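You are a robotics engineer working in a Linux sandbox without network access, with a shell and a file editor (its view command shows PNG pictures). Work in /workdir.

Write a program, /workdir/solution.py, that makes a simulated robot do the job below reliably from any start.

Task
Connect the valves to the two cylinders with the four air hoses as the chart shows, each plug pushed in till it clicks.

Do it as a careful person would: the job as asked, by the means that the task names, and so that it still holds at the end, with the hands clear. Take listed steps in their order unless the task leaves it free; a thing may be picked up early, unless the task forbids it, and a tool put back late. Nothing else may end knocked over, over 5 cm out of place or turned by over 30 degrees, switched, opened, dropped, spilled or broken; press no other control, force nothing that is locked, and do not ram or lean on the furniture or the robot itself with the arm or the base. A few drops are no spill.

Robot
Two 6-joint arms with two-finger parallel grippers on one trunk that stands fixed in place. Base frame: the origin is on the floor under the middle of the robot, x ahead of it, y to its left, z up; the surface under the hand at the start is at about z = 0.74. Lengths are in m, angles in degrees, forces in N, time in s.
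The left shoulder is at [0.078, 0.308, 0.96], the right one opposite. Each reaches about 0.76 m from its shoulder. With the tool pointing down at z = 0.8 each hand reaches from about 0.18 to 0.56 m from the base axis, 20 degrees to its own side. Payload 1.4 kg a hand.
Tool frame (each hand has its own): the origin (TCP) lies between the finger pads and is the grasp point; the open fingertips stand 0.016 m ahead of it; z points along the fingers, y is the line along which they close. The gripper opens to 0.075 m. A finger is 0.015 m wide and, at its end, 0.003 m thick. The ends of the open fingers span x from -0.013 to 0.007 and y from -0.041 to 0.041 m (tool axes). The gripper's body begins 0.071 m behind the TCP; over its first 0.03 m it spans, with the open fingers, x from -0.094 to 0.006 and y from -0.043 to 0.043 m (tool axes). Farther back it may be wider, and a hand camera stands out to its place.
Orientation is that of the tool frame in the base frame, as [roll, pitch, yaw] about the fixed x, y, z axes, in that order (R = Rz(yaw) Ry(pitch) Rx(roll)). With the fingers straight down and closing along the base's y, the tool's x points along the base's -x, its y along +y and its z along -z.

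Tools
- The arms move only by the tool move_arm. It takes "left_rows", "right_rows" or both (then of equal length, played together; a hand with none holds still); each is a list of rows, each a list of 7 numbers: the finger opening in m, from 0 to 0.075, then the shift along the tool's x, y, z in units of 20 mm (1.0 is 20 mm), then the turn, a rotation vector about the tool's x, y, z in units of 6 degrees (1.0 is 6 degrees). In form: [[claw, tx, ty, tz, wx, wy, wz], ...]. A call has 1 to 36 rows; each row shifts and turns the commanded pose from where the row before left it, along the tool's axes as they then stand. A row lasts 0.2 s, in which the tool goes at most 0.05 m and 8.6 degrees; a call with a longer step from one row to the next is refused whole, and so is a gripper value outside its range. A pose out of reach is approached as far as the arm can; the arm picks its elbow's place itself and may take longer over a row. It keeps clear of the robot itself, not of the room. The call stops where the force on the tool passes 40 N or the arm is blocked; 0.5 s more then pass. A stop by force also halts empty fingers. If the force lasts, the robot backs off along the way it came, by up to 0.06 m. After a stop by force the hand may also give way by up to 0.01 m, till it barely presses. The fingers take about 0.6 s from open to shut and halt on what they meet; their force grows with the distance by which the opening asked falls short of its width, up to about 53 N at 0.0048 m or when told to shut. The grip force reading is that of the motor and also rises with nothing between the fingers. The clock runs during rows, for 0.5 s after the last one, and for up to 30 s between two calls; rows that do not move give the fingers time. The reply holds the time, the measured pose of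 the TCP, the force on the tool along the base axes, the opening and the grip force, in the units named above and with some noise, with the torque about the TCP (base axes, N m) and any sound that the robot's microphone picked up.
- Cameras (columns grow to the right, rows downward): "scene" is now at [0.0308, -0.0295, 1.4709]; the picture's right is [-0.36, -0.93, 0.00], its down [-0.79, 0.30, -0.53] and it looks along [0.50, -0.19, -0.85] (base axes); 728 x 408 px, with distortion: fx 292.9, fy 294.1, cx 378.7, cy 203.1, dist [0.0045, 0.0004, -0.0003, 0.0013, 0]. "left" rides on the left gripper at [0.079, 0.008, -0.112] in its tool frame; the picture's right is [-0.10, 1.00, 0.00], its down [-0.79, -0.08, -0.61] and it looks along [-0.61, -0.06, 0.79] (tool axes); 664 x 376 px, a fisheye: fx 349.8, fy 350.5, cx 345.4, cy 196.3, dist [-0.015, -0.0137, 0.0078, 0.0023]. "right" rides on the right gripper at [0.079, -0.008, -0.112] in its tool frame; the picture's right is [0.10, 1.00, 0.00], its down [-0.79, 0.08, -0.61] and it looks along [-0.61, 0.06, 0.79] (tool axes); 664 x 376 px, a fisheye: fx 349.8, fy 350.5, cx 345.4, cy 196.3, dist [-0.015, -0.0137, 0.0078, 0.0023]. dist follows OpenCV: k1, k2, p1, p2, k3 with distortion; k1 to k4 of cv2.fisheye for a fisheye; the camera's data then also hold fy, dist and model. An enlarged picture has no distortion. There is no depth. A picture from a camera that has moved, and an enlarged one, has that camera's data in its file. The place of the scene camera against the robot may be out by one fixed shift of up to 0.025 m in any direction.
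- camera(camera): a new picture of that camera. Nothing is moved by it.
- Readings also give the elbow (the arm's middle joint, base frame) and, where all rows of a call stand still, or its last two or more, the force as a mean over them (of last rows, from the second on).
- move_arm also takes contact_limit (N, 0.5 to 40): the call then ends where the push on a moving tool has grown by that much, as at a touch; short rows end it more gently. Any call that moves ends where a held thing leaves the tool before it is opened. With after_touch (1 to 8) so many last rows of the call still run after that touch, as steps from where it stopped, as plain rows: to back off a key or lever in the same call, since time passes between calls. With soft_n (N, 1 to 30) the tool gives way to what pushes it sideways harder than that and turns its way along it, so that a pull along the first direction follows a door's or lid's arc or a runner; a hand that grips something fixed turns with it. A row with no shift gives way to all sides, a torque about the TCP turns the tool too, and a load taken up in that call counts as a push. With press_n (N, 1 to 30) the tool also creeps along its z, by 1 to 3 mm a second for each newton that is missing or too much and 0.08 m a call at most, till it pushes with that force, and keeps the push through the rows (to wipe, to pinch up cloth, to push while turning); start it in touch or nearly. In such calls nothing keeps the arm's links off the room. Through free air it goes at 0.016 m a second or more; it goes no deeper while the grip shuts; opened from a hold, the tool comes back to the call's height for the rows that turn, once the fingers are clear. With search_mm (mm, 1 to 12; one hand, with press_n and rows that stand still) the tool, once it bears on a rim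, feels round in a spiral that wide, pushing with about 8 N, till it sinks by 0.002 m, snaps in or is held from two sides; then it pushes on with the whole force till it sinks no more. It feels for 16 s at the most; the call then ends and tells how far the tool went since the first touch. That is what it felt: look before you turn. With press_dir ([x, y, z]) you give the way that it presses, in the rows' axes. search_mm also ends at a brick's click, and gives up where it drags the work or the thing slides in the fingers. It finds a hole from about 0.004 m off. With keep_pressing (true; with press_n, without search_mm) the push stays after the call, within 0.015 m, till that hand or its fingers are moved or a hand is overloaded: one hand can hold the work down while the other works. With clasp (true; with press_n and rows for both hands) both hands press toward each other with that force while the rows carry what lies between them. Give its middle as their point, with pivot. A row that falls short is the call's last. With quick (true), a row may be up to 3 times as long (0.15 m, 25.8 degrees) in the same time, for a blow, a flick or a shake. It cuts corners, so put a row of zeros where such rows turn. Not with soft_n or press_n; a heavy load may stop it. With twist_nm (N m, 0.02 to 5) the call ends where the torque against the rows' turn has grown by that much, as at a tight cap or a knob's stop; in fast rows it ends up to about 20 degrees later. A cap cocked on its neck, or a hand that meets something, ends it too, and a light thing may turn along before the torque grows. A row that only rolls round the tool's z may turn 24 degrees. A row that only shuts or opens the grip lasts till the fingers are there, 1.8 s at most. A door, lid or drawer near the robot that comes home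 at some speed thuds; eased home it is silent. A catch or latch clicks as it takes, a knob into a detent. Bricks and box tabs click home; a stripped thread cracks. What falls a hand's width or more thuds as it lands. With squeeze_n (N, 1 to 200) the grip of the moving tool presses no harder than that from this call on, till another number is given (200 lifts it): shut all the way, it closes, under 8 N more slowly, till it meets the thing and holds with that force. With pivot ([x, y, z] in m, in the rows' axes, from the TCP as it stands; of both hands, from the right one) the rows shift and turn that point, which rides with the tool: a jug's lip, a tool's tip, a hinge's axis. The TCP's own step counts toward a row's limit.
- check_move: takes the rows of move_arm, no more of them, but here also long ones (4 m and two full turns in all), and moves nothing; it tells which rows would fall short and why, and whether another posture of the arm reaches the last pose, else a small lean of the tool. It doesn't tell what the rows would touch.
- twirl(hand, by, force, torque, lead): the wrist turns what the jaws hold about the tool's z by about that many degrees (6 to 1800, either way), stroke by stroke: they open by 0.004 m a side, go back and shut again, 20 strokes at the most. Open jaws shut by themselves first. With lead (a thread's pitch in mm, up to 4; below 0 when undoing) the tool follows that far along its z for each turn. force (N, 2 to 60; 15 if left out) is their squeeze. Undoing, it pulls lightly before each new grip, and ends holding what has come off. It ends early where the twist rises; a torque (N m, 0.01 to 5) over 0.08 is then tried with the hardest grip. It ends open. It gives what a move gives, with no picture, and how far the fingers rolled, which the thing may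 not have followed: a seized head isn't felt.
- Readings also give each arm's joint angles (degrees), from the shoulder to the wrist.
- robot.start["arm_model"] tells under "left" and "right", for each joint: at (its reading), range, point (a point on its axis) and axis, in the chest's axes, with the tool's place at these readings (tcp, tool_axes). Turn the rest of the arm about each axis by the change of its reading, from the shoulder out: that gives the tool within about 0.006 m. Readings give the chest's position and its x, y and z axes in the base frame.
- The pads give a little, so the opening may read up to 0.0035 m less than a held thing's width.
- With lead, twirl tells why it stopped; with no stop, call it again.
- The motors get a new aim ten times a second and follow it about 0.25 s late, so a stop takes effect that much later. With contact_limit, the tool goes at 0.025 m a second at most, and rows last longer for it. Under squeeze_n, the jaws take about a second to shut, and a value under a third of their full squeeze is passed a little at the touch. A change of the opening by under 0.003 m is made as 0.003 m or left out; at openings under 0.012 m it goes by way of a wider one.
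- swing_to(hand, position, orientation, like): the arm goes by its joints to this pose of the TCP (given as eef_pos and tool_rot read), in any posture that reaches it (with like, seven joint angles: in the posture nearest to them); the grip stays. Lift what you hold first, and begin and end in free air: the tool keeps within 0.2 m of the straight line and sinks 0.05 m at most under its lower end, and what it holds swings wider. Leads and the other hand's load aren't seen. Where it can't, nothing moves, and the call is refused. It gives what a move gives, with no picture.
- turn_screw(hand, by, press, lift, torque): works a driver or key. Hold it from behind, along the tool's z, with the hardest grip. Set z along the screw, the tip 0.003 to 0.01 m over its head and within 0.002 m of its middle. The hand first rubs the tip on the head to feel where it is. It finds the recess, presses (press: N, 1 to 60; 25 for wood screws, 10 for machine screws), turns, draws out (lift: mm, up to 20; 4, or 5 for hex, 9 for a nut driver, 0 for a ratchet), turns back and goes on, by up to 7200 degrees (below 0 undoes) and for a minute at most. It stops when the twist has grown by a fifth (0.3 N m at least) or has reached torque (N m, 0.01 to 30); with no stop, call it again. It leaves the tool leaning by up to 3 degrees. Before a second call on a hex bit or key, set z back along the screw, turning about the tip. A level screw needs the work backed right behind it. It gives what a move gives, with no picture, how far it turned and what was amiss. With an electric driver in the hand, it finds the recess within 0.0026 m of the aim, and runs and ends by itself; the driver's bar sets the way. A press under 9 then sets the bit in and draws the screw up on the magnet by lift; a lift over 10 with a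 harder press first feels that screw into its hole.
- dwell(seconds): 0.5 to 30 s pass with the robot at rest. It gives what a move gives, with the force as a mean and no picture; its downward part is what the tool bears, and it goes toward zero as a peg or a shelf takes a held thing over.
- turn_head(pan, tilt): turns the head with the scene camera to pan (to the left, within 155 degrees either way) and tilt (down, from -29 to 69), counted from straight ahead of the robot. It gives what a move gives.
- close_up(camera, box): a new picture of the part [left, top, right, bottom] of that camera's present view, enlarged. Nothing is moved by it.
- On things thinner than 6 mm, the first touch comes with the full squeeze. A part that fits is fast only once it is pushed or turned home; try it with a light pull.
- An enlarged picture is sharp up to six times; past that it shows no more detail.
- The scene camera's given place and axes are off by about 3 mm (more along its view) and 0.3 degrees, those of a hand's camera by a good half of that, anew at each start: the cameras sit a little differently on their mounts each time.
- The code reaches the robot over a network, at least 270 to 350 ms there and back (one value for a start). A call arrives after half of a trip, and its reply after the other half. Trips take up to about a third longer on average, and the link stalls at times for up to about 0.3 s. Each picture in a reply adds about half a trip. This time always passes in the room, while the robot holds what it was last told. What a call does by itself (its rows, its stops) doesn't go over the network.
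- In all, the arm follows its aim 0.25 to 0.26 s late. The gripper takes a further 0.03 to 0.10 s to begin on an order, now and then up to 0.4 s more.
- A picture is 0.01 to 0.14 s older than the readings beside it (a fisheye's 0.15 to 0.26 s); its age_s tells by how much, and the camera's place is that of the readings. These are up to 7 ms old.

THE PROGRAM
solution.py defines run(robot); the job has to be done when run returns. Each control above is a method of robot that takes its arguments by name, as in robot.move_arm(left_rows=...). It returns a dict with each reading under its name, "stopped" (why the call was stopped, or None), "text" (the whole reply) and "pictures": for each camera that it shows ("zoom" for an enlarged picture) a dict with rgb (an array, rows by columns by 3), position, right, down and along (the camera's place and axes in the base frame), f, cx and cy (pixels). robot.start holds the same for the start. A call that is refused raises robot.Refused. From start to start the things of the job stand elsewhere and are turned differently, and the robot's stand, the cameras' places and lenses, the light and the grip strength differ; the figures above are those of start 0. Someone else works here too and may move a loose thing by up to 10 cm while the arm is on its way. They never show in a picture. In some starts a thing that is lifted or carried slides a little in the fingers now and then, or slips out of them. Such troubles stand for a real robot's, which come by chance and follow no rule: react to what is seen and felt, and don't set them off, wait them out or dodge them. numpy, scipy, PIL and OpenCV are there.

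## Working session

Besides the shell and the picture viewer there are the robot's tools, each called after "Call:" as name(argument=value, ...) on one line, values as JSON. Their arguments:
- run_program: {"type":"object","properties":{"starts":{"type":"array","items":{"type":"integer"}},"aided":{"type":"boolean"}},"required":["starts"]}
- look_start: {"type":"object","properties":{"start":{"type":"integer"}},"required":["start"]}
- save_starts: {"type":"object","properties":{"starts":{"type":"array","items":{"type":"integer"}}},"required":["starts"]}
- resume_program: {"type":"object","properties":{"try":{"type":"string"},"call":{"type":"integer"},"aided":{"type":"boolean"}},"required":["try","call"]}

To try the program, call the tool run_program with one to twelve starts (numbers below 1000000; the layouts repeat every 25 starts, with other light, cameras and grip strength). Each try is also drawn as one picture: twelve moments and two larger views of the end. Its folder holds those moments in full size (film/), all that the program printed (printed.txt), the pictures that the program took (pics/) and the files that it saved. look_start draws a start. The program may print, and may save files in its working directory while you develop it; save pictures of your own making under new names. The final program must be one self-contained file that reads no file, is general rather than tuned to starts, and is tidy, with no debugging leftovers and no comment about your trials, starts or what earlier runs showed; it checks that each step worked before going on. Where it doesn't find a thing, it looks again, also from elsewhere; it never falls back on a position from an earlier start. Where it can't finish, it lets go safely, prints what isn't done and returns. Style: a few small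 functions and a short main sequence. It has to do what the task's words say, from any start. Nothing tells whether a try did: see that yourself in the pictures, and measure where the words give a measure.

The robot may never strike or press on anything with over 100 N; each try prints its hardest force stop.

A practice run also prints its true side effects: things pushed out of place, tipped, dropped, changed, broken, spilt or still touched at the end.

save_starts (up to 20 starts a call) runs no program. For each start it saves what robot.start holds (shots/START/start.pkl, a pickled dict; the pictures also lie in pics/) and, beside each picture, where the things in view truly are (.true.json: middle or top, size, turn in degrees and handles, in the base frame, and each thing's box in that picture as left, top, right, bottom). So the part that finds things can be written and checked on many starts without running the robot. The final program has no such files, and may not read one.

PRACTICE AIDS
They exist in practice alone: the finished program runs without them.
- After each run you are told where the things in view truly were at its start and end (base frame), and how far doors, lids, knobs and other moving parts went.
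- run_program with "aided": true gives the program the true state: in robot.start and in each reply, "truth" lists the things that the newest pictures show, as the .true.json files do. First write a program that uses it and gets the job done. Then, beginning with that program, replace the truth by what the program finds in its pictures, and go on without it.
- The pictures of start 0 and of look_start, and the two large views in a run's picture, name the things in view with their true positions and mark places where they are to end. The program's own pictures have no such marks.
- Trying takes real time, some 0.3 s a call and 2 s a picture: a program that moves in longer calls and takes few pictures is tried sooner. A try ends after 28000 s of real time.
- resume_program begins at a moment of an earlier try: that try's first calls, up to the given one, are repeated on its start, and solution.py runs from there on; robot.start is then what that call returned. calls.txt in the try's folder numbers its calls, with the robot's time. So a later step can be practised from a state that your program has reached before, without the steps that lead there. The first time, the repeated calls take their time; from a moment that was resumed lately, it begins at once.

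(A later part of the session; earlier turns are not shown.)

Call:
run_program(starts=[37,38,39,40,41,42,43,44,45,46,47,48])

```text
start 37: the program ran to its end; ended at 876 s after 384 calls; force stops 0; side effects: none; picture: runs/039_start37/film.png
truly, at the start (base frame, m): blue air hose middle [0.561, 0.281, 0.746]; blue hose plug middle [0.392, 0.222, 0.749], turned 135.0 degrees; blue hose plug middle [0.735, 0.228, 0.749], turned -130.0 degrees; black air hose middle [0.546, -0.344, 0.744]; black hose plug middle [0.368, -0.306, 0.749], turned 55.0 degrees; black hose plug middle [0.716, -0.277, 0.749], turned -45.0 degrees; yellow air hose middle [0.602, 0.278, 0.744]; yellow hose plug middle [0.428, 0.22, 0.749], turned 130.0 degrees; yellow hose plug middle [0.778, 0.232, 0.749], turned -130.0 degrees; red air hose middle [0.544, -0.46, 0.744]; red hose plug middle [0.362, -0.447, 0.749], turned 62.0 degrees; red hose plug middle [0.703, -0.371, 0.749], turned -37.0 degrees
truly, at the end (base frame, m): blue air hose middle [0.372, 0.13, 0.767]; blue hose plug middle [0.467, 0.035, 0.782], turned -90.0 degrees; blue hose plug middle [0.467, 0.225, 0.782], turned -90.0 degrees; black air hose middle [0.366, 0.053, 0.769]; black hose plug middle [0.467, 0.12, 0.782], turned -90.0 degrees; black hose plug middle [0.467, -0.015, 0.782], turned -90.0 degrees; yellow air hose middle [0.378, -0.177, 0.771]; yellow hose plug middle [0.467, -0.29, 0.782], turned -91.0 degrees; yellow hose plug middle [0.467, -0.065, 0.782], turned -90.0 degrees; red air hose middle [0.364, -0.157, 0.764]; red hose plug middle [0.467, -0.115, 0.782], turned -91.0 degrees; red hose plug middle [0.466, -0.2, 0.782], turned -89.0 degrees
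All eight plugs clicked in.

start 38: the program ran to its end; ended at 852 s after 375 calls; force stops 0; side effects: none; picture: runs/039_start38/film.png
truly, at the start (base frame, m): blue air hose middle [0.562, 0.292, 0.744]; blue hose plug middle [0.39, 0.231, 0.749], turned 133.0 degrees; black air hose middle [0.595, -0.371, 0.744]; black hose plug middle [0.435, -0.283, 0.749], turned 38.0 degrees; yellow air hose middle [0.493, 0.385, 0.744]; yellow hose plug middle [0.319, 0.33, 0.749], turned 131.0 degrees; yellow hose plug middle [0.669, 0.335, 0.749], turned -129.0 degrees; red air hose middle [0.508, -0.507, 0.744]; red hose plug middle [0.337, -0.442, 0.749], turned 46.0 degrees; red hose plug middle [0.686, -0.467, 0.749], turned -54.0 degrees
truly, at the end (base frame, m): blue air hose middle [0.372, 0.13, 0.767]; blue hose plug middle [0.467, 0.035, 0.782], turned -90.0 degrees; blue hose plug middle [0.467, 0.225, 0.782], turned -90.0 degrees; black air hose middle [0.366, 0.052, 0.768]; black hose plug middle [0.467, 0.12, 0.782], turned -90.0 degrees; black hose plug middle [0.467, -0.015, 0.782], turned -90.0 degrees; yellow air hose middle [0.378, -0.178, 0.772]; yellow hose plug middle [0.467, -0.29, 0.782], turned -90.0 degrees; yellow hose plug middle [0.467, -0.065, 0.782], turned -90.0 degrees; red air hose middle [0.364, -0.156, 0.765]; red hose plug middle [0.467, -0.115, 0.782], turned -91.0 degrees; red hose plug middle [0.467, -0.2, 0.782], turned -90.0 degrees
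All eight plugs clicked in.

start 39: the program ran to its end; ended at 1440 s after 607 calls; force stops 0; side effects: none; picture: runs/039_start39/film.png
truly, at the start (base frame, m): blue air hose middle [0.581, 0.284, 0.744]; blue hose plug middle [0.418, 0.203, 0.749], turned 140.0 degrees; blue hose plug middle [0.762, 0.262, 0.749], turned -120.0 degrees; black air hose middle [0.587, -0.268, 0.747]; black hose plug middle [0.419, -0.22, 0.749], turned 39.0 degrees; black hose plug middle [0.762, -0.287, 0.749], turned -61.0 degrees; yellow air hose middle [0.547, 0.397, 0.744]; yellow hose plug middle [0.369, 0.357, 0.749], turned 126.0 degrees; yellow hose plug middle [0.717, 0.331, 0.749], turned -134.0 degrees; red air hose middle [0.515, -0.46, 0.744]; red hose plug middle [0.335, -0.432, 0.749], turned 58.0 degrees; red hose plug middle [0.681, -0.385, 0.749], turned -42.0 degrees; hose chart middle [0.705, 0.001, 0.873], turned -83.0 degrees
truly, at the end (base frame, m): blue air hose middle [0.372, 0.13, 0.769]; blue hose plug middle [0.467, 0.035, 0.782], turned -90.0 degrees; blue hose plug middle [0.467, 0.225, 0.782], turned -90.0 degrees; black air hose middle [0.448, -0.153, 0.75]; black hose plug middle [0.383, 0.008, 0.749], turned -20.0 degrees; black hose plug middle [0.575, -0.268, 0.749], turned -84.0 degrees; yellow air hose middle [0.378, -0.178, 0.772]; yellow hose plug middle [0.467, -0.29, 0.782], turned -91.0 degrees; yellow hose plug middle [0.467, -0.065, 0.782], turned -89.0 degrees; red air hose middle [0.364, -0.157, 0.765]; red hose plug middle [0.467, -0.115, 0.782], turned -91.0 degrees; red hose plug middle [0.467, -0.2, 0.782], turned -89.0 degrees
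Not done: no hose in port B, 2.

start 40: the program ran to its end; ended at 867 s after 366 calls; force stops 0; side effects: none; picture: runs/039_start40/film.png
truly, at the start (base frame, m): blue air hose middle [0.527, 0.309, 0.744]; blue hose plug middle [0.357, 0.242, 0.749], turned 135.0 degrees; blue hose plug middle [0.705, 0.271, 0.749], turned -125.0 degrees; black air hose middle [0.602, -0.448, 0.744]; black hose plug middle [0.421, -0.429, 0.749], turned 61.0 degrees; black hose plug middle [0.763, -0.362, 0.749], turned -39.0 degrees; yellow air hose middle [0.519, 0.433, 0.744]; yellow hose plug middle [0.339, 0.407, 0.749], turned 122.0 degrees; yellow hose plug middle [0.684, 0.355, 0.749], turned -139.0 degrees; red air hose middle [0.467, -0.514, 0.744]; red hose plug middle [0.307, -0.426, 0.749], turned 38.0 degrees; red hose plug middle [0.648, -0.499, 0.749], turned -62.0 degrees
truly, at the end (base frame, m): blue air hose middle [0.372, 0.13, 0.767]; blue hose plug middle [0.467, 0.035, 0.782], turned -90.0 degrees; blue hose plug middle [0.467, 0.225, 0.782], turned -90.0 degrees; black air hose middle [0.366, 0.053, 0.769]; black hose plug middle [0.467, 0.12, 0.782], turned -91.0 degrees; black hose plug middle [0.467, -0.015, 0.782], turned -90.0 degrees; yellow air hose middle [0.378, -0.177, 0.773]; yellow hose plug middle [0.467, -0.29, 0.782], turned -90.0 degrees; yellow hose plug middle [0.467, -0.065, 0.782], turned -91.0 degrees; red air hose middle [0.364, -0.157, 0.766]; red hose plug middle [0.467, -0.115, 0.782], turned -91.0 degrees; red hose plug middle [0.467, -0.2, 0.782], turned -90.0 degrees
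All eight plugs clicked in.

start 41: the program ran to its end; ended at 880 s after 370 calls; force stops 0; side effects: none; picture: runs/039_start41/film.png
truly, at the start (base frame, m): blue air hose middle [0.583, 0.417, 0.744]; blue hose plug middle [0.41, 0.358, 0.749], turned 132.0 degrees; blue hose plug middle [0.759, 0.371, 0.749], turned -128.0 degrees; black air hose middle [0.61, -0.358, 0.744]; black hose plug middle [0.432, -0.317, 0.749], turned 54.0 degrees; black hose plug middle [0.78, -0.295, 0.749], turned -46.0 degrees; yellow air hose middle [0.488, 0.471, 0.744]; yellow hose plug middle [0.326, 0.386, 0.749], turned 141.0 degrees; yellow hose plug middle [0.669, 0.452, 0.749], turned -119.0 degrees; red air hose middle [0.569, -0.468, 0.744]; red hose plug middle [0.39, -0.432, 0.749], turned 55.0 degrees; red hose plug middle [0.738, -0.4, 0.749], turned -45.0 degrees
truly, at the end (base frame, m): blue air hose middle [0.372, 0.18, 0.769]; blue hose plug middle [0.467, 0.085, 0.782], turned -90.0 degrees; blue hose plug middle [0.467, 0.275, 0.782], turned -90.0 degrees; black air hose middle [0.366, 0.103, 0.771]; black hose plug middle [0.467, 0.17, 0.782], turned -91.0 degrees; black hose plug middle [0.467, 0.035, 0.782], turned -90.0 degrees; yellow air hose middle [0.378, -0.127, 0.773]; yellow hose plug middle [0.467, -0.24, 0.782], turned -90.0 degrees; yellow hose plug middle [0.467, -0.015, 0.782], turned -90.0 degrees; red air hose middle [0.364, -0.107, 0.765]; red hose plug middle [0.467, -0.065, 0.782], turned -90.0 degrees; red hose plug middle [0.467, -0.15, 0.782], turned -90.0 degrees
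All eight plugs clicked in.

start 42: the program ran to its end; ended at 867 s after 376 calls; force stops 0; side effects: none; picture: runs/039_start42/film.png
truly, at the start (base frame, m): blue air hose middle [0.587, 0.346, 0.744]; blue hose plug middle [0.419, 0.277, 0.749], turned 136.0 degrees; blue hose plug middle [0.766, 0.311, 0.749], turned -125.0 degrees; black air hose middle [0.609, -0.37, 0.744]; black hose plug middle [0.435, -0.314, 0.749], turned 49.0 degrees; black hose plug middle [0.784, -0.321, 0.749], turned -51.0 degrees; yellow air hose middle [0.548, 0.436, 0.744]; yellow hose plug middle [0.372, 0.387, 0.749], turned 129.0 degrees; yellow hose plug middle [0.721, 0.379, 0.749], turned -131.0 degrees; red air hose middle [0.506, -0.397, 0.745]; red hose plug middle [0.339, -0.323, 0.749], turned 43.0 degrees; red hose plug middle [0.685, -0.367, 0.749], turned -58.0 degrees
truly, at the end (base frame, m): blue air hose middle [0.372, 0.13, 0.768]; blue hose plug middle [0.467, 0.035, 0.782], turned -90.0 degrees; blue hose plug middle [0.467, 0.225, 0.782], turned -90.0 degrees; black air hose middle [0.366, 0.052, 0.77]; black hose plug middle [0.467, 0.12, 0.782], turned -90.0 degrees; black hose plug middle [0.467, -0.015, 0.782], turned -90.0 degrees; yellow air hose middle [0.378, -0.177, 0.772]; yellow hose plug middle [0.467, -0.29, 0.782], turned -90.0 degrees; yellow hose plug middle [0.467, -0.065, 0.782], turned -91.0 degrees; red air hose middle [0.364, -0.157, 0.764]; red hose plug middle [0.467, -0.115, 0.782], turned -90.0 degrees; red hose plug middle [0.467, -0.2, 0.782], turned -90.0 degrees
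All eight plugs clicked in.

start 43: the program ran to its end; ended at 855 s after 358 calls; force stops 0; side effects: none; picture: runs/039_start43/film.png
truly, at the start (base frame, m): blue air hose middle [0.513, 0.284, 0.744]; blue hose plug middle [0.335, 0.24, 0.749], turned 128.0 degrees; blue hose plug middle [0.689, 0.229, 0.749], turned -129.0 degrees; black air hose middle [0.576, -0.372, 0.744]; black hose plug middle [0.421, -0.275, 0.749], turned 35.0 degrees; black hose plug middle [0.758, -0.367, 0.749], turned -65.0 degrees; yellow air hose middle [0.566, 0.32, 0.747]; yellow hose plug middle [0.443, 0.2, 0.749], turned 166.0 degrees; yellow hose plug middle [0.74, 0.312, 0.749], turned -120.0 degrees; red air hose middle [0.549, -0.52, 0.744]; red hose plug middle [0.369, -0.495, 0.749], turned 59.0 degrees; red hose plug middle [0.714, -0.442, 0.749], turned -41.0 degrees
truly, at the end (base frame, m): blue air hose middle [0.372, 0.13, 0.771]; blue hose plug middle [0.467, 0.035, 0.782], turned -90.0 degrees; blue hose plug middle [0.467, 0.225, 0.782], turned -90.0 degrees; black air hose middle [0.367, 0.052, 0.765]; black hose plug middle [0.467, 0.12, 0.782], turned -90.0 degrees; black hose plug middle [0.467, -0.015, 0.782], turned -89.0 degrees; yellow air hose middle [0.378, -0.178, 0.772]; yellow hose plug middle [0.467, -0.29, 0.781], turned -90.0 degrees; yellow hose plug middle [0.467, -0.065, 0.782], turned -90.0 degrees; red air hose middle [0.364, -0.157, 0.765]; red hose plug middle [0.467, -0.115, 0.782], turned -91.0 degrees; red hose plug middle [0.467, -0.2, 0.782], turned -89.0 degrees
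All eight plugs clicked in.

start 44: the program ran to its end; ended at 1025 s after 438 calls; force stops 0; side effects: none; picture: runs/039_start44/film.png
truly, at the start (base frame, m): blue air hose middle [0.546, 0.212, 0.748]; blue hose plug middle [0.398, 0.111, 0.749], turned 152.0 degrees; blue hose plug middle [0.723, 0.238, 0.749], turned -109.0 degrees; black air hose middle [0.607, -0.404, 0.744]; black hose plug middle [0.435, -0.343, 0.749], turned 48.0 degrees; yellow air hose middle [0.522, 0.423, 0.744]; yellow hose plug middle [0.339, 0.414, 0.749], turned 116.0 degrees; yellow hose plug middle [0.678, 0.328, 0.749], turned -144.0 degrees; red air hose middle [0.552, -0.404, 0.746]; red hose plug middle [0.384, -0.351, 0.749], turned 45.0 degrees; red hose plug middle [0.712, -0.331, 0.749], turned -38.0 degrees
truly, at the end (base frame, m): blue air hose middle [0.439, 0.136, 0.771]; blue hose plug middle [0.466, 0.035, 0.782], turned -91.0 degrees; blue hose plug middle [0.572, 0.178, 0.751], turned -108.0 degrees; black air hose middle [0.365, 0.053, 0.777]; black hose plug middle [0.467, 0.12, 0.783], turned -91.0 degrees; black hose plug middle [0.467, -0.015, 0.782], turned -89.0 degrees; yellow air hose middle [0.378, -0.177, 0.772]; yellow hose plug middle [0.467, -0.29, 0.782], turned -90.0 degrees; yellow hose plug middle [0.467, -0.065, 0.782], turned -90.0 degrees; red air hose middle [0.364, -0.157, 0.765]; red hose plug middle [0.467, -0.115, 0.782], turned -91.0 degrees; red hose plug middle [0.467, -0.2, 0.782], turned -89.0 degrees
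The blue hose: it is caught on something and isn't forced.
The blue hose: it is caught on something and isn't forced.
The blue hose: it is caught on something and isn't forced.
The blue hose: it is caught on something and isn't forced.
The blue hose: it is caught on something and isn't forced.
The blue hose: it is caught on something and isn't forced.
The blue hose: it is caught on something and isn't forced.
The blue hose: the fingers didn't close on the hose.
The blue hose: it is caught on something and isn't forced.
The blue hose: it is caught on something and isn't forced.
Not done: no hose in port A.

start 45: the program ran to its end; ended at 808 s after 357 calls; force stops 0; side effects: none; picture: runs/039_start45/film.png
truly, at the start (base frame, m): blue air hose middle [0.57, 0.268, 0.744]; blue hose plug middle [0.396, 0.211, 0.749], turned 131.0 degrees; black air hose middle [0.575, -0.435, 0.746]; black hose plug middle [0.414, -0.359, 0.749], turned 40.0 degrees; black hose plug middle [0.759, -0.418, 0.749], turned -60.0 degrees; yellow air hose middle [0.47, 0.421, 0.744]; yellow hose plug middle [0.305, 0.344, 0.749], turned 138.0 degrees; yellow hose plug middle [0.651, 0.392, 0.749], turned -122.0 degrees; red air hose middle [0.489, -0.514, 0.744]; red hose plug middle [0.314, -0.466, 0.749], turned 51.0 degrees; red hose plug middle [0.663, -0.457, 0.749], turned -48.0 degrees
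truly, at the end (base frame, m): blue air hose middle [0.372, 0.13, 0.768]; blue hose plug middle [0.467, 0.035, 0.782], turned -90.0 degrees; blue hose plug middle [0.467, 0.225, 0.782], turned -90.0 degrees; black air hose middle [0.367, 0.065, 0.774]; black hose plug middle [0.467, 0.12, 0.782], turned -91.0 degrees; black hose plug middle [0.467, -0.015, 0.782], turned -90.0 degrees; yellow air hose middle [0.378, -0.177, 0.772]; yellow hose plug middle [0.467, -0.29, 0.782], turned -91.0 degrees; yellow hose plug middle [0.467, -0.065, 0.782], turned -90.0 degrees; red air hose middle [0.364, -0.157, 0.765]; red hose plug middle [0.467, -0.115, 0.782], turned -91.0 degrees; red hose plug middle [0.467, -0.2, 0.782], turned -90.0 degrees
All eight plugs clicked in.

start 46: the program ran to its end; ended at 841 s after 372 calls; force stops 0; side effects: none; picture: runs/039_start46/film.png
truly, at the start (base frame, m): blue air hose middle [0.555, 0.345, 0.744]; blue hose plug middle [0.395, 0.258, 0.749], turned 142.0 degrees; blue hose plug middle [0.737, 0.329, 0.749], turned -118.0 degrees; black air hose middle [0.604, -0.348, 0.744]; black hose plug middle [0.433, -0.286, 0.749], turned 47.0 degrees; yellow air hose middle [0.549, 0.432, 0.744]; yellow hose plug middle [0.382, 0.359, 0.749], turned 137.0 degrees; yellow hose plug middle [0.728, 0.4, 0.749], turned -123.0 degrees; red air hose middle [0.508, -0.408, 0.744]; red hose plug middle [0.358, -0.305, 0.749], turned 32.0 degrees; red hose plug middle [0.69, -0.412, 0.749], turned -68.0 degrees
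truly, at the end (base frame, m): blue air hose middle [0.372, 0.13, 0.768]; blue hose plug middle [0.467, 0.035, 0.782], turned -90.0 degrees; blue hose plug middle [0.467, 0.225, 0.782], turned -90.0 degrees; black air hose middle [0.366, 0.053, 0.769]; black hose plug middle [0.467, 0.12, 0.782], turned -90.0 degrees; black hose plug middle [0.467, -0.015, 0.782], turned -90.0 degrees; yellow air hose middle [0.378, -0.178, 0.772]; yellow hose plug middle [0.467, -0.29, 0.781], turned -90.0 degrees; yellow hose plug middle [0.467, -0.065, 0.782], turned -90.0 degrees; red air hose middle [0.364, -0.157, 0.765]; red hose plug middle [0.467, -0.115, 0.782], turned -91.0 degrees; red hose plug middle [0.467, -0.2, 0.782], turned -89.0 degrees
All eight plugs clicked in.

start 47: the program ran to its end; ended at 908 s after 405 calls; force stops 0; side effects: none; picture: runs/039_start47/film.png
truly, at the start (base frame, m): blue air hose middle [0.546, 0.301, 0.744]; blue hose plug middle [0.377, 0.232, 0.749], turned 136.0 degrees; blue hose plug middle [0.725, 0.265, 0.749], turned -125.0 degrees; black air hose middle [0.526, -0.355, 0.746]; black hose plug middle [0.36, -0.283, 0.749], turned 41.0 degrees; black hose plug middle [0.707, -0.324, 0.749], turned -59.0 degrees; yellow air hose middle [0.616, 0.428, 0.744]; yellow hose plug middle [0.433, 0.424, 0.749], turned 114.0 degrees; yellow hose plug middle [0.769, 0.329, 0.749], turned -146.0 degrees; red air hose middle [0.576, -0.38, 0.744]; red hose plug middle [0.434, -0.276, 0.749], turned 26.0 degrees; red hose plug middle [0.754, -0.368, 0.749], turned -61.0 degrees
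truly, at the end (base frame, m): blue air hose middle [0.372, 0.13, 0.768]; blue hose plug middle [0.467, 0.035, 0.782], turned -90.0 degrees; blue hose plug middle [0.467, 0.225, 0.782], turned -90.0 degrees; black air hose middle [0.366, 0.052, 0.77]; black hose plug middle [0.467, 0.12, 0.782], turned -90.0 degrees; black hose plug middle [0.467, -0.015, 0.782], turned -90.0 degrees; yellow air hose middle [0.378, -0.178, 0.773]; yellow hose plug middle [0.466, -0.29, 0.782], turned -90.0 degrees; yellow hose plug middle [0.467, -0.065, 0.782], turned -90.0 degrees; red air hose middle [0.364, -0.157, 0.765]; red hose plug middle [0.467, -0.115, 0.782], turned -91.0 degrees; red hose plug middle [0.467, -0.2, 0.782], turned -90.0 degrees
The black hose: it slipped out of the fingers.
All eight plugs clicked in.

start 48: the program ran to its end; ended at 1039 s after 442 calls; force stops 0; side effects: none; picture: runs/039_start48/film.png
truly, at the start (base frame, m): blue air hose middle [0.534, 0.301, 0.747]; blue hose plug middle [0.382, 0.209, 0.749], turned 147.0 degrees; blue hose plug middle [0.717, 0.305, 0.749], turned -114.0 degrees; black air hose middle [0.5, -0.267, 0.744]; black hose plug middle [0.342, -0.175, 0.749], turned 36.0 degrees; black hose plug middle [0.682, -0.257, 0.749], turned -63.0 degrees; yellow air hose middle [0.588, 0.403, 0.744]; yellow hose plug middle [0.42, 0.332, 0.749], turned 136.0 degrees; yellow hose plug middle [0.767, 0.369, 0.749], turned -124.0 degrees; red air hose middle [0.55, -0.417, 0.744]; red hose plug middle [0.381, -0.348, 0.749], turned 45.0 degrees; red hose plug middle [0.728, -0.381, 0.749], turned -55.0 degrees
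truly, at the end (base frame, m): blue air hose middle [0.441, 0.227, 0.769]; blue hose plug middle [0.466, 0.136, 0.782], turned -92.0 degrees; blue hose plug middle [0.585, 0.305, 0.751], turned -91.0 degrees; black air hose middle [0.366, 0.156, 0.78]; black hose plug middle [0.467, 0.22, 0.782], turned -92.0 degrees; black hose plug middle [0.467, 0.085, 0.782], turned -90.0 degrees; yellow air hose middle [0.378, -0.078, 0.774]; yellow hose plug middle [0.467, -0.19, 0.782], turned -90.0 degrees; yellow hose plug middle [0.467, 0.035, 0.782], turned -90.0 degrees; red air hose middle [0.364, -0.057, 0.766]; red hose plug middle [0.467, -0.015, 0.782], turned -91.0 degrees; red hose plug middle [0.467, -0.1, 0.782], turned -90.0 degrees; gauge beam middle [0.498, -0.728, 0.748], turned 0.0 degrees
The blue hose: it is caught on something and isn't forced.
The blue hose: it is caught on something and isn't forced.
The blue hose: it is caught on something and isn't forced.
The blue hose: it is caught on something and isn't forced.
The blue hose: it is caught on something and isn't forced.
The blue hose: it is caught on something and isn't forced.
The blue hose: it is caught on something and isn't forced.
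The blue hose: it is caught on something and isn't forced.
The blue hose: it is caught on something and isn't forced.
The blue hose: it is caught on something and isn't forced.
Not done: no hose in port A.
```

Call:
run_program(starts=[49,50,51,52,53,54,55,56,57,58,59,60])

```text
start 49: the program ran to its end; ended at 864 s after 363 calls; force stops 0; side effects: none; picture: runs/040_start49/film.png
truly, at the start (base frame, m): blue air hose middle [0.583, 0.325, 0.75]; blue hose plug middle [0.419, 0.257, 0.749], turned 137.0 degrees; blue hose plug middle [0.765, 0.302, 0.749], turned -123.0 degrees; black air hose middle [0.549, -0.347, 0.744]; black hose plug middle [0.389, -0.26, 0.749], turned 38.0 degrees; black hose plug middle [0.73, -0.332, 0.749], turned -62.0 degrees; yellow air hose middle [0.497, 0.416, 0.744]; yellow hose plug middle [0.317, 0.386, 0.749], turned 123.0 degrees; yellow hose plug middle [0.663, 0.341, 0.749], turned -137.0 degrees; red air hose middle [0.596, -0.511, 0.744]; red hose plug middle [0.414, -0.507, 0.749], turned 65.0 degrees; red hose plug middle [0.751, -0.415, 0.749], turned -35.0 degrees
truly, at the end (base frame, m): blue air hose middle [0.373, 0.122, 0.775]; blue hose plug middle [0.467, 0.035, 0.782], turned -90.0 degrees; blue hose plug middle [0.467, 0.225, 0.782], turned -90.0 degrees; black air hose middle [0.366, 0.051, 0.773]; black hose plug middle [0.467, 0.12, 0.782], turned -90.0 degrees; black hose plug middle [0.467, -0.015, 0.782], turned -90.0 degrees; yellow air hose middle [0.378, -0.178, 0.772]; yellow hose plug middle [0.467, -0.29, 0.782], turned -90.0 degrees; yellow hose plug middle [0.467, -0.065, 0.782], turned -90.0 degrees; red air hose middle [0.364, -0.157, 0.765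]; red hose plug middle [0.467, -0.115, 0.782], turned -91.0 degrees; red hose plug middle [0.467, -0.2, 0.782], turned -90.0 degrees
All eight plugs clicked in.

start 50: the program ran to its end; ended at 989 s after 418 calls; force stops 0; side effects: none; picture: runs/040_start50/film.png
truly, at the start (base frame, m): blue air hose middle [0.582, 0.168, 0.747]; blue hose plug middle [0.408, 0.113, 0.749], turned 134.0 degrees; blue hose plug middle [0.756, 0.138, 0.749], turned -126.0 degrees; black air hose middle [0.569, -0.488, 0.744]; black hose plug middle [0.387, -0.47, 0.749], turned 61.0 degrees; yellow air hose middle [0.53, 0.297, 0.744]; yellow hose plug middle [0.379, 0.195, 0.749], turned 147.0 degrees; yellow hose plug middle [0.713, 0.298, 0.749], turned -113.0 degrees; red air hose middle [0.481, -0.556, 0.744]; red hose plug middle [0.319, -0.473, 0.749], turned 39.0 degrees; red hose plug middle [0.662, -0.537, 0.749], turned -60.0 degrees
truly, at the end (base frame, m): blue air hose middle [0.446, 0.096, 0.765]; blue hose plug middle [0.467, -0.015, 0.782], turned -90.0 degrees; black air hose middle [0.366, 0.002, 0.769]; black hose plug middle [0.467, 0.07, 0.782], turned -91.0 degrees; black hose plug middle [0.467, -0.065, 0.782], turned -90.0 degrees; yellow air hose middle [0.378, -0.227, 0.772]; yellow hose plug middle [0.467, -0.34, 0.782], turned -90.0 degrees; yellow hose plug middle [0.467, -0.115, 0.782], turned -90.0 degrees; red air hose middle [0.364, -0.207, 0.765]; red hose plug middle [0.467, -0.165, 0.782], turned -91.0 degrees; red hose plug middle [0.467, -0.25, 0.782], turned -90.0 degrees
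The blue hose: it is caught on something and isn't forced.
The blue hose: it is caught on something and isn't forced.
The blue hose: it is caught on something and isn't forced.
The blue hose: it is caught on something and isn't forced.
The blue hose: it is caught on something and isn't forced.
The blue hose: it is caught on something and isn't forced.
The blue hose: it is caught on something and isn't forced.
The blue hose: it is caught on something and isn't forced.
The blue hose: it is caught on something and isn't forced.
The blue hose: it is caught on something and isn't forced.
Not done: no hose in port A.

start 51: the program ran to its end; ended at 838 s after 359 calls; force stops 0; side effects: none; picture: runs/040_start51/film.png
truly, at the start (base frame, m): blue air hose middle [0.584, 0.285, 0.744]; blue hose plug middle [0.412, 0.223, 0.749], turned 133.0 degrees; black air hose middle [0.594, -0.435, 0.744]; black hose plug middle [0.413, -0.417, 0.749], turned 61.0 degrees; yellow air hose middle [0.541, 0.397, 0.744]; yellow hose plug middle [0.36, 0.374, 0.749], turned 120.0 degrees; red air hose middle [0.457, -0.494, 0.744]; red hose plug middle [0.309, -0.388, 0.749], turned 31.0 degrees; red hose plug middle [0.639, -0.501, 0.749], turned -69.0 degrees
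truly, at the end (base frame, m): blue air hose middle [0.372, 0.13, 0.767]; blue hose plug middle [0.467, 0.035, 0.782], turned -90.0 degrees; blue hose plug middle [0.467, 0.225, 0.782], turned -90.0 degrees; black air hose middle [0.366, 0.052, 0.769]; black hose plug middle [0.467, 0.12, 0.782], turned -91.0 degrees; black hose plug middle [0.467, -0.015, 0.782], turned -90.0 degrees; yellow air hose middle [0.378, -0.177, 0.772]; yellow hose plug middle [0.467, -0.29, 0.782], turned -90.0 degrees; yellow hose plug middle [0.467, -0.065, 0.782], turned -90.0 degrees; red air hose middle [0.364, -0.157, 0.765]; red hose plug middle [0.467, -0.115, 0.782], turned -91.0 degrees; red hose plug middle [0.467, -0.2, 0.782], turned -90.0 degrees
All eight plugs clicked in.

start 52: the program ran to its end; ended at 787 s after 344 calls; force stops 0; side effects: none; picture: runs/040_start52/film.png
truly, at the start (base frame, m): blue air hose middle [0.592, 0.273, 0.746]; blue hose plug middle [0.441, 0.177, 0.749], turned 148.0 degrees; blue hose plug middle [0.772, 0.258, 0.749], turned -120.0 degrees; black air hose middle [0.47, -0.384, 0.75]; black hose plug middle [0.319, -0.284, 0.749], turned 33.0 degrees; black hose plug middle [0.653, -0.385, 0.749], turned -67.0 degrees; yellow air hose middle [0.519, 0.256, 0.744]; yellow hose plug middle [0.352, 0.192, 0.749], turned 137.0 degrees; yellow hose plug middle [0.695, 0.209, 0.749], turned -128.0 degrees; red air hose middle [0.597, -0.464, 0.744]; red hose plug middle [0.431, -0.389, 0.749], turned 42.0 degrees; red hose plug middle [0.777, -0.436, 0.749], turned -58.0 degrees
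truly, at the end (base frame, m): blue air hose middle [0.372, 0.08, 0.769]; blue hose plug middle [0.467, -0.015, 0.782], turned -90.0 degrees; blue hose plug middle [0.467, 0.175, 0.782], turned -90.0 degrees; black air hose middle [0.365, 0.004, 0.775]; black hose plug middle [0.467, 0.07, 0.782], turned -90.0 degrees; black hose plug middle [0.467, -0.065, 0.782], turned -90.0 degrees; yellow air hose middle [0.378, -0.228, 0.772]; yellow hose plug middle [0.467, -0.34, 0.782], turned -90.0 degrees; yellow hose plug middle [0.467, -0.115, 0.782], turned -90.0 degrees; red air hose middle [0.364, -0.207, 0.766]; red hose plug middle [0.467, -0.165, 0.782], turned -90.0 degrees; red hose plug middle [0.467, -0.25, 0.782], turned -90.0 degrees
All eight plugs clicked in.

start 53: the program ran to its end; ended at 892 s after 370 calls; force stops 0; side effects: none; picture: runs/040_start53/film.png
truly, at the start (base frame, m): blue air hose middle [0.489, 0.307, 0.744]; blue hose plug middle [0.319, 0.241, 0.749], turned 135.0 degrees; blue hose plug middle [0.667, 0.269, 0.749], turned -126.0 degrees; black air hose middle [0.574, -0.382, 0.744]; black hose plug middle [0.396, -0.342, 0.749], turned 54.0 degrees; black hose plug middle [0.745, -0.318, 0.749], turned -46.0 degrees; yellow air hose middle [0.594, 0.431, 0.744]; yellow hose plug middle [0.411, 0.428, 0.749], turned 114.0 degrees; yellow hose plug middle [0.747, 0.332, 0.749], turned -146.0 degrees; red air hose middle [0.491, -0.484, 0.744]; red hose plug middle [0.322, -0.415, 0.749], turned 45.0 degrees; red hose plug middle [0.67, -0.448, 0.749], turned -55.0 degrees
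truly, at the end (base frame, m): blue air hose middle [0.372, 0.13, 0.768]; blue hose plug middle [0.467, 0.035, 0.782], turned -90.0 degrees; blue hose plug middle [0.467, 0.225, 0.782], turned -90.0 degrees; black air hose middle [0.366, 0.052, 0.77]; black hose plug middle [0.467, 0.12, 0.782], turned -90.0 degrees; black hose plug middle [0.467, -0.015, 0.782], turned -89.0 degrees; yellow air hose middle [0.378, -0.177, 0.773]; yellow hose plug middle [0.467, -0.29, 0.782], turned -90.0 degrees; yellow hose plug middle [0.467, -0.065, 0.782], turned -90.0 degrees; red air hose middle [0.363, -0.157, 0.767]; red hose plug middle [0.467, -0.115, 0.782], turned -90.0 degrees; red hose plug middle [0.467, -0.2, 0.782], turned -89.0 degrees
All eight plugs clicked in.

start 54: the program ran to its end; ended at 844 s after 362 calls; force stops 0; side effects: none; picture: runs/040_start54/film.png
truly, at the start (base frame, m): blue air hose middle [0.469, 0.237, 0.744]; blue hose plug middle [0.326, 0.124, 0.749], turned 152.0 degrees; blue hose plug middle [0.651, 0.252, 0.749], turned -109.0 degrees; black air hose middle [0.512, -0.328, 0.744]; black hose plug middle [0.352, -0.24, 0.749], turned 38.0 degrees; black hose plug middle [0.694, -0.312, 0.749], turned -62.0 degrees; yellow air hose middle [0.556, 0.386, 0.744]; yellow hose plug middle [0.375, 0.364, 0.749], turned 120.0 degrees; red air hose middle [0.515, -0.494, 0.744]; red hose plug middle [0.335, -0.466, 0.749], turned 58.0 degrees; red hose plug middle [0.681, -0.417, 0.749], turned -42.0 degrees
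truly, at the end (base frame, m): blue air hose middle [0.372, 0.133, 0.766]; blue hose plug middle [0.467, 0.035, 0.782], turned -90.0 degrees; blue hose plug middle [0.467, 0.225, 0.782], turned -90.0 degrees; black air hose middle [0.366, 0.052, 0.767]; black hose plug middle [0.467, 0.12, 0.782], turned -91.0 degrees; black hose plug middle [0.467, -0.015, 0.782], turned -90.0 degrees; yellow air hose middle [0.378, -0.178, 0.772]; yellow hose plug middle [0.467, -0.29, 0.781], turned -90.0 degrees; yellow hose plug middle [0.467, -0.065, 0.782], turned -90.0 degrees; red air hose middle [0.364, -0.157, 0.765]; red hose plug middle [0.467, -0.115, 0.782], turned -91.0 degrees; red hose plug middle [0.467, -0.2, 0.782], turned -90.0 degrees
The blue hose: it is caught on something and isn't forced.
All eight plugs clicked in.

start 55: the program ran to its end; ended at 885 s after 383 calls; force stops 0; side effects: none; picture: runs/040_start55/film.png
truly, at the start (base frame, m): blue air hose middle [0.583, 0.408, 0.749]; blue hose plug middle [0.43, 0.313, 0.749], turned 146.0 degrees; blue hose plug middle [0.767, 0.406, 0.749], turned -115.0 degrees; black air hose middle [0.566, -0.324, 0.744]; black hose plug middle [0.397, -0.254, 0.749], turned 44.0 degrees; black hose plug middle [0.745, -0.29, 0.749], turned -56.0 degrees; yellow air hose middle [0.491, 0.507, 0.744]; yellow hose plug middle [0.314, 0.459, 0.749], turned 128.0 degrees; yellow hose plug middle [0.663, 0.449, 0.749], turned -132.0 degrees; red air hose middle [0.513, -0.421, 0.744]; red hose plug middle [0.336, -0.376, 0.749], turned 52.0 degrees; red hose plug middle [0.685, -0.361, 0.749], turned -48.0 degrees
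truly, at the end (base frame, m): blue air hose middle [0.372, 0.226, 0.773]; blue hose plug middle [0.467, 0.135, 0.782], turned -90.0 degrees; blue hose plug middle [0.467, 0.325, 0.782], turned -90.0 degrees; black air hose middle [0.366, 0.152, 0.771]; black hose plug middle [0.467, 0.22, 0.782], turned -91.0 degrees; black hose plug middle [0.467, 0.085, 0.782], turned -90.0 degrees; yellow air hose middle [0.378, -0.077, 0.771]; yellow hose plug middle [0.467, -0.19, 0.781], turned -90.0 degrees; yellow hose plug middle [0.467, 0.035, 0.782], turned -90.0 degrees; red air hose middle [0.364, -0.057, 0.765]; red hose plug middle [0.467, -0.015, 0.782], turned -91.0 degrees; red hose plug middle [0.467, -0.1, 0.782], turned -90.0 degrees; gauge beam middle [0.498, -0.728, 0.748], turned 0.0 degrees
The yellow hose: it slipped out of the fingers.
All eight plugs clicked in.

start 56: the program ran to its end; ended at 838 s after 361 calls; force stops 0; side effects: none; picture: runs/040_start56/film.png
truly, at the start (base frame, m): blue air hose middle [0.55, 0.253, 0.744]; blue hose plug middle [0.373, 0.206, 0.749], turned 128.0 degrees; blue hose plug middle [0.722, 0.194, 0.749], turned -132.0 degrees; black air hose middle [0.592, -0.394, 0.744]; black hose plug middle [0.426, -0.318, 0.749], turned 42.0 degrees; black hose plug middle [0.772, -0.364, 0.749], turned -58.0 degrees; yellow air hose middle [0.557, 0.426, 0.744]; yellow hose plug middle [0.374, 0.419, 0.749], turned 115.0 degrees; yellow hose plug middle [0.711, 0.329, 0.749], turned -145.0 degrees; red air hose middle [0.466, -0.513, 0.744]; red hose plug middle [0.309, -0.421, 0.749], turned 36.0 degrees; red hose plug middle [0.648, -0.503, 0.749], turned -64.0 degrees
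truly, at the end (base frame, m): blue air hose middle [0.372, 0.13, 0.767]; blue hose plug middle [0.467, 0.035, 0.782], turned -90.0 degrees; blue hose plug middle [0.467, 0.225, 0.782], turned -90.0 degrees; black air hose middle [0.366, 0.052, 0.768]; black hose plug middle [0.467, 0.12, 0.782], turned -90.0 degrees; black hose plug middle [0.467, -0.015, 0.782], turned -90.0 degrees; yellow air hose middle [0.378, -0.178, 0.772]; yellow hose plug middle [0.467, -0.29, 0.781], turned -90.0 degrees; yellow hose plug middle [0.467, -0.065, 0.782], turned -90.0 degrees; red air hose middle [0.364, -0.157, 0.765]; red hose plug middle [0.467, -0.115, 0.782], turned -91.0 degrees; red hose plug middle [0.467, -0.2, 0.782], turned -90.0 degrees
All eight plugs clicked in.

start 57: the program ran to its end; ended at 740 s after 316 calls; force stops 0; side effects: none; picture: runs/040_start57/film.png
truly, at the start (base frame, m): blue air hose middle [0.491, 0.178, 0.744]; blue hose plug middle [0.34, 0.075, 0.749], turned 147.0 degrees; blue hose plug middle [0.672, 0.181, 0.749], turned -112.0 degrees; black air hose middle [0.608, -0.484, 0.744]; black hose plug middle [0.436, -0.423, 0.749], turned 47.0 degrees; black hose plug middle [0.785, -0.439, 0.749], turned -53.0 degrees; yellow air hose middle [0.461, 0.295, 0.744]; yellow hose plug middle [0.311, 0.191, 0.749], turned 148.0 degrees; yellow hose plug middle [0.643, 0.298, 0.749], turned -112.0 degrees; red air hose middle [0.497, -0.559, 0.744]; red hose plug middle [0.324, -0.499, 0.749], turned 48.0 degrees; red hose plug middle [0.678, -0.521, 0.749], turned -58.0 degrees
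truly, at the end (base frame, m): blue air hose middle [0.371, 0.081, 0.768]; blue hose plug middle [0.467, -0.015, 0.782], turned -90.0 degrees; blue hose plug middle [0.467, 0.175, 0.782], turned -90.0 degrees; black air hose middle [0.366, 0.002, 0.769]; black hose plug middle [0.467, 0.07, 0.782], turned -90.0 degrees; black hose plug middle [0.467, -0.065, 0.782], turned -90.0 degrees; yellow air hose middle [0.378, -0.227, 0.772]; yellow hose plug middle [0.467, -0.34, 0.782], turned -90.0 degrees; yellow hose plug middle [0.467, -0.115, 0.782], turned -90.0 degrees; red air hose middle [0.364, -0.206, 0.765]; red hose plug middle [0.467, -0.165, 0.782], turned -91.0 degrees; red hose plug middle [0.467, -0.25, 0.782], turned -90.0 degrees
All eight plugs clicked in.

start 58: the program ran to its end; ended at 1431 s after 604 calls; force stops 0; side effects: none; picture: runs/040_start58/film.png
truly, at the start (base frame, m): blue air hose middle [0.572, 0.334, 0.744]; blue hose plug middle [0.41, 0.249, 0.749], turned 141.0 degrees; blue hose plug middle [0.753, 0.315, 0.749], turned -119.0 degrees; black air hose middle [0.531, -0.223, 0.747]; black hose plug middle [0.376, -0.138, 0.749], turned 34.0 degrees; black hose plug middle [0.713, -0.229, 0.749], turned -65.0 degrees; yellow air hose middle [0.471, 0.459, 0.744]; yellow hose plug middle [0.308, 0.376, 0.749], turned 140.0 degrees; yellow hose plug middle [0.652, 0.438, 0.749], turned -120.0 degrees; red air hose middle [0.58, -0.431, 0.744]; red hose plug middle [0.399, -0.412, 0.749], turned 61.0 degrees; red hose plug middle [0.742, -0.347, 0.749], turned -39.0 degrees
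truly, at the end (base frame, m): blue air hose middle [0.372, 0.18, 0.768]; blue hose plug middle [0.467, 0.085, 0.782], turned -90.0 degrees; blue hose plug middle [0.467, 0.275, 0.782], turned -90.0 degrees; black air hose middle [0.427, -0.106, 0.75]; black hose plug middle [0.38, 0.055, 0.749], turned -19.0 degrees; black hose plug middle [0.575, -0.198, 0.75], turned -86.0 degrees; yellow air hose middle [0.378, -0.127, 0.772]; yellow hose plug middle [0.467, -0.24, 0.782], turned -90.0 degrees; yellow hose plug middle [0.467, -0.015, 0.782], turned -90.0 degrees; red air hose middle [0.364, -0.108, 0.765]; red hose plug middle [0.467, -0.065, 0.782], turned -91.0 degrees; red hose plug middle [0.467, -0.151, 0.782], turned -89.0 degrees; gauge beam middle [0.498, -0.778, 0.748], turned 0.0 degrees
Not done: no hose in port B, 2.

start 59: the program ran to its end; ended at 853 s after 371 calls; force stops 0; side effects: none; picture: runs/040_start59/film.png
truly, at the start (base frame, m): blue air hose middle [0.52, 0.41, 0.744]; blue hose plug middle [0.35, 0.345, 0.749], turned 134.0 degrees; blue hose plug middle [0.698, 0.371, 0.749], turned -126.0 degrees; black air hose middle [0.595, -0.294, 0.744]; black hose plug middle [0.413, -0.274, 0.749], turned 61.0 degrees; yellow air hose middle [0.497, 0.534, 0.744]; yellow hose plug middle [0.316, 0.506, 0.749], turned 122.0 degrees; yellow hose plug middle [0.662, 0.457, 0.749], turned -138.0 degrees; red air hose middle [0.587, -0.396, 0.744]; red hose plug middle [0.405, -0.397, 0.749], turned 67.0 degrees; red hose plug middle [0.739, -0.295, 0.749], turned -33.0 degrees
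truly, at the end (base frame, m): blue air hose middle [0.372, 0.23, 0.766]; blue hose plug middle [0.467, 0.135, 0.782], turned -90.0 degrees; blue hose plug middle [0.467, 0.325, 0.782], turned -90.0 degrees; black air hose middle [0.366, 0.152, 0.768]; black hose plug middle [0.467, 0.22, 0.782], turned -90.0 degrees; black hose plug middle [0.467, 0.085, 0.782], turned -90.0 degrees; yellow air hose middle [0.378, -0.077, 0.772]; yellow hose plug middle [0.467, -0.19, 0.782], turned -90.0 degrees; yellow hose plug middle [0.467, 0.035, 0.782], turned -90.0 degrees; red air hose middle [0.364, -0.057, 0.765]; red hose plug middle [0.467, -0.015, 0.782], turned -90.0 degrees; red hose plug middle [0.467, -0.1, 0.782], turned -90.0 degrees; gauge beam middle [0.498, -0.728, 0.748], turned 0.0 degrees
All eight plugs clicked in.

start 60: the program ran to its end; ended at 854 s after 364 calls; force stops 0; side effects: none; picture: runs/040_start60/film.png
truly, at the start (base frame, m): blue air hose middle [0.585, 0.421, 0.755]; blue hose plug middle [0.408, 0.392, 0.749], turned 124.0 degrees; blue hose plug middle [0.755, 0.358, 0.749], turned -136.0 degrees; black air hose middle [0.59, -0.347, 0.746]; black hose plug middle [0.422, -0.283, 0.749], turned 43.0 degrees; black hose plug middle [0.761, -0.294, 0.749], turned -47.0 degrees; yellow air hose middle [0.522, 0.492, 0.744]; yellow hose plug middle [0.341, 0.473, 0.749], turned 119.0 degrees; yellow hose plug middle [0.684, 0.407, 0.749], turned -141.0 degrees; red air hose middle [0.561, -0.37, 0.744]; red hose plug middle [0.382, -0.369, 0.749], turned 66.0 degrees; red hose plug middle [0.701, -0.26, 0.749], turned -25.0 degrees; hose chart middle [0.737, 0.058, 0.873], turned -81.0 degrees
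truly, at the end (base frame, m): blue air hose middle [0.373, 0.225, 0.777]; blue hose plug middle [0.467, 0.135, 0.782], turned -90.0 degrees; blue hose plug middle [0.467, 0.325, 0.782], turned -90.0 degrees; black air hose middle [0.366, 0.152, 0.772]; black hose plug middle [0.467, 0.22, 0.782], turned -90.0 degrees; black hose plug middle [0.467, 0.085, 0.782], turned -90.0 degrees; yellow air hose middle [0.378, -0.077, 0.772]; yellow hose plug middle [0.467, -0.19, 0.782], turned -90.0 degrees; yellow hose plug middle [0.467, 0.035, 0.782], turned -90.0 degrees; red air hose middle [0.364, -0.057, 0.766]; red hose plug middle [0.467, -0.015, 0.782], turned -90.0 degrees; red hose plug middle [0.467, -0.101, 0.782], turned -89.0 degrees; gauge beam middle [0.498, -0.728, 0.748], turned 0.0 degrees
All eight plugs clicked in.
```

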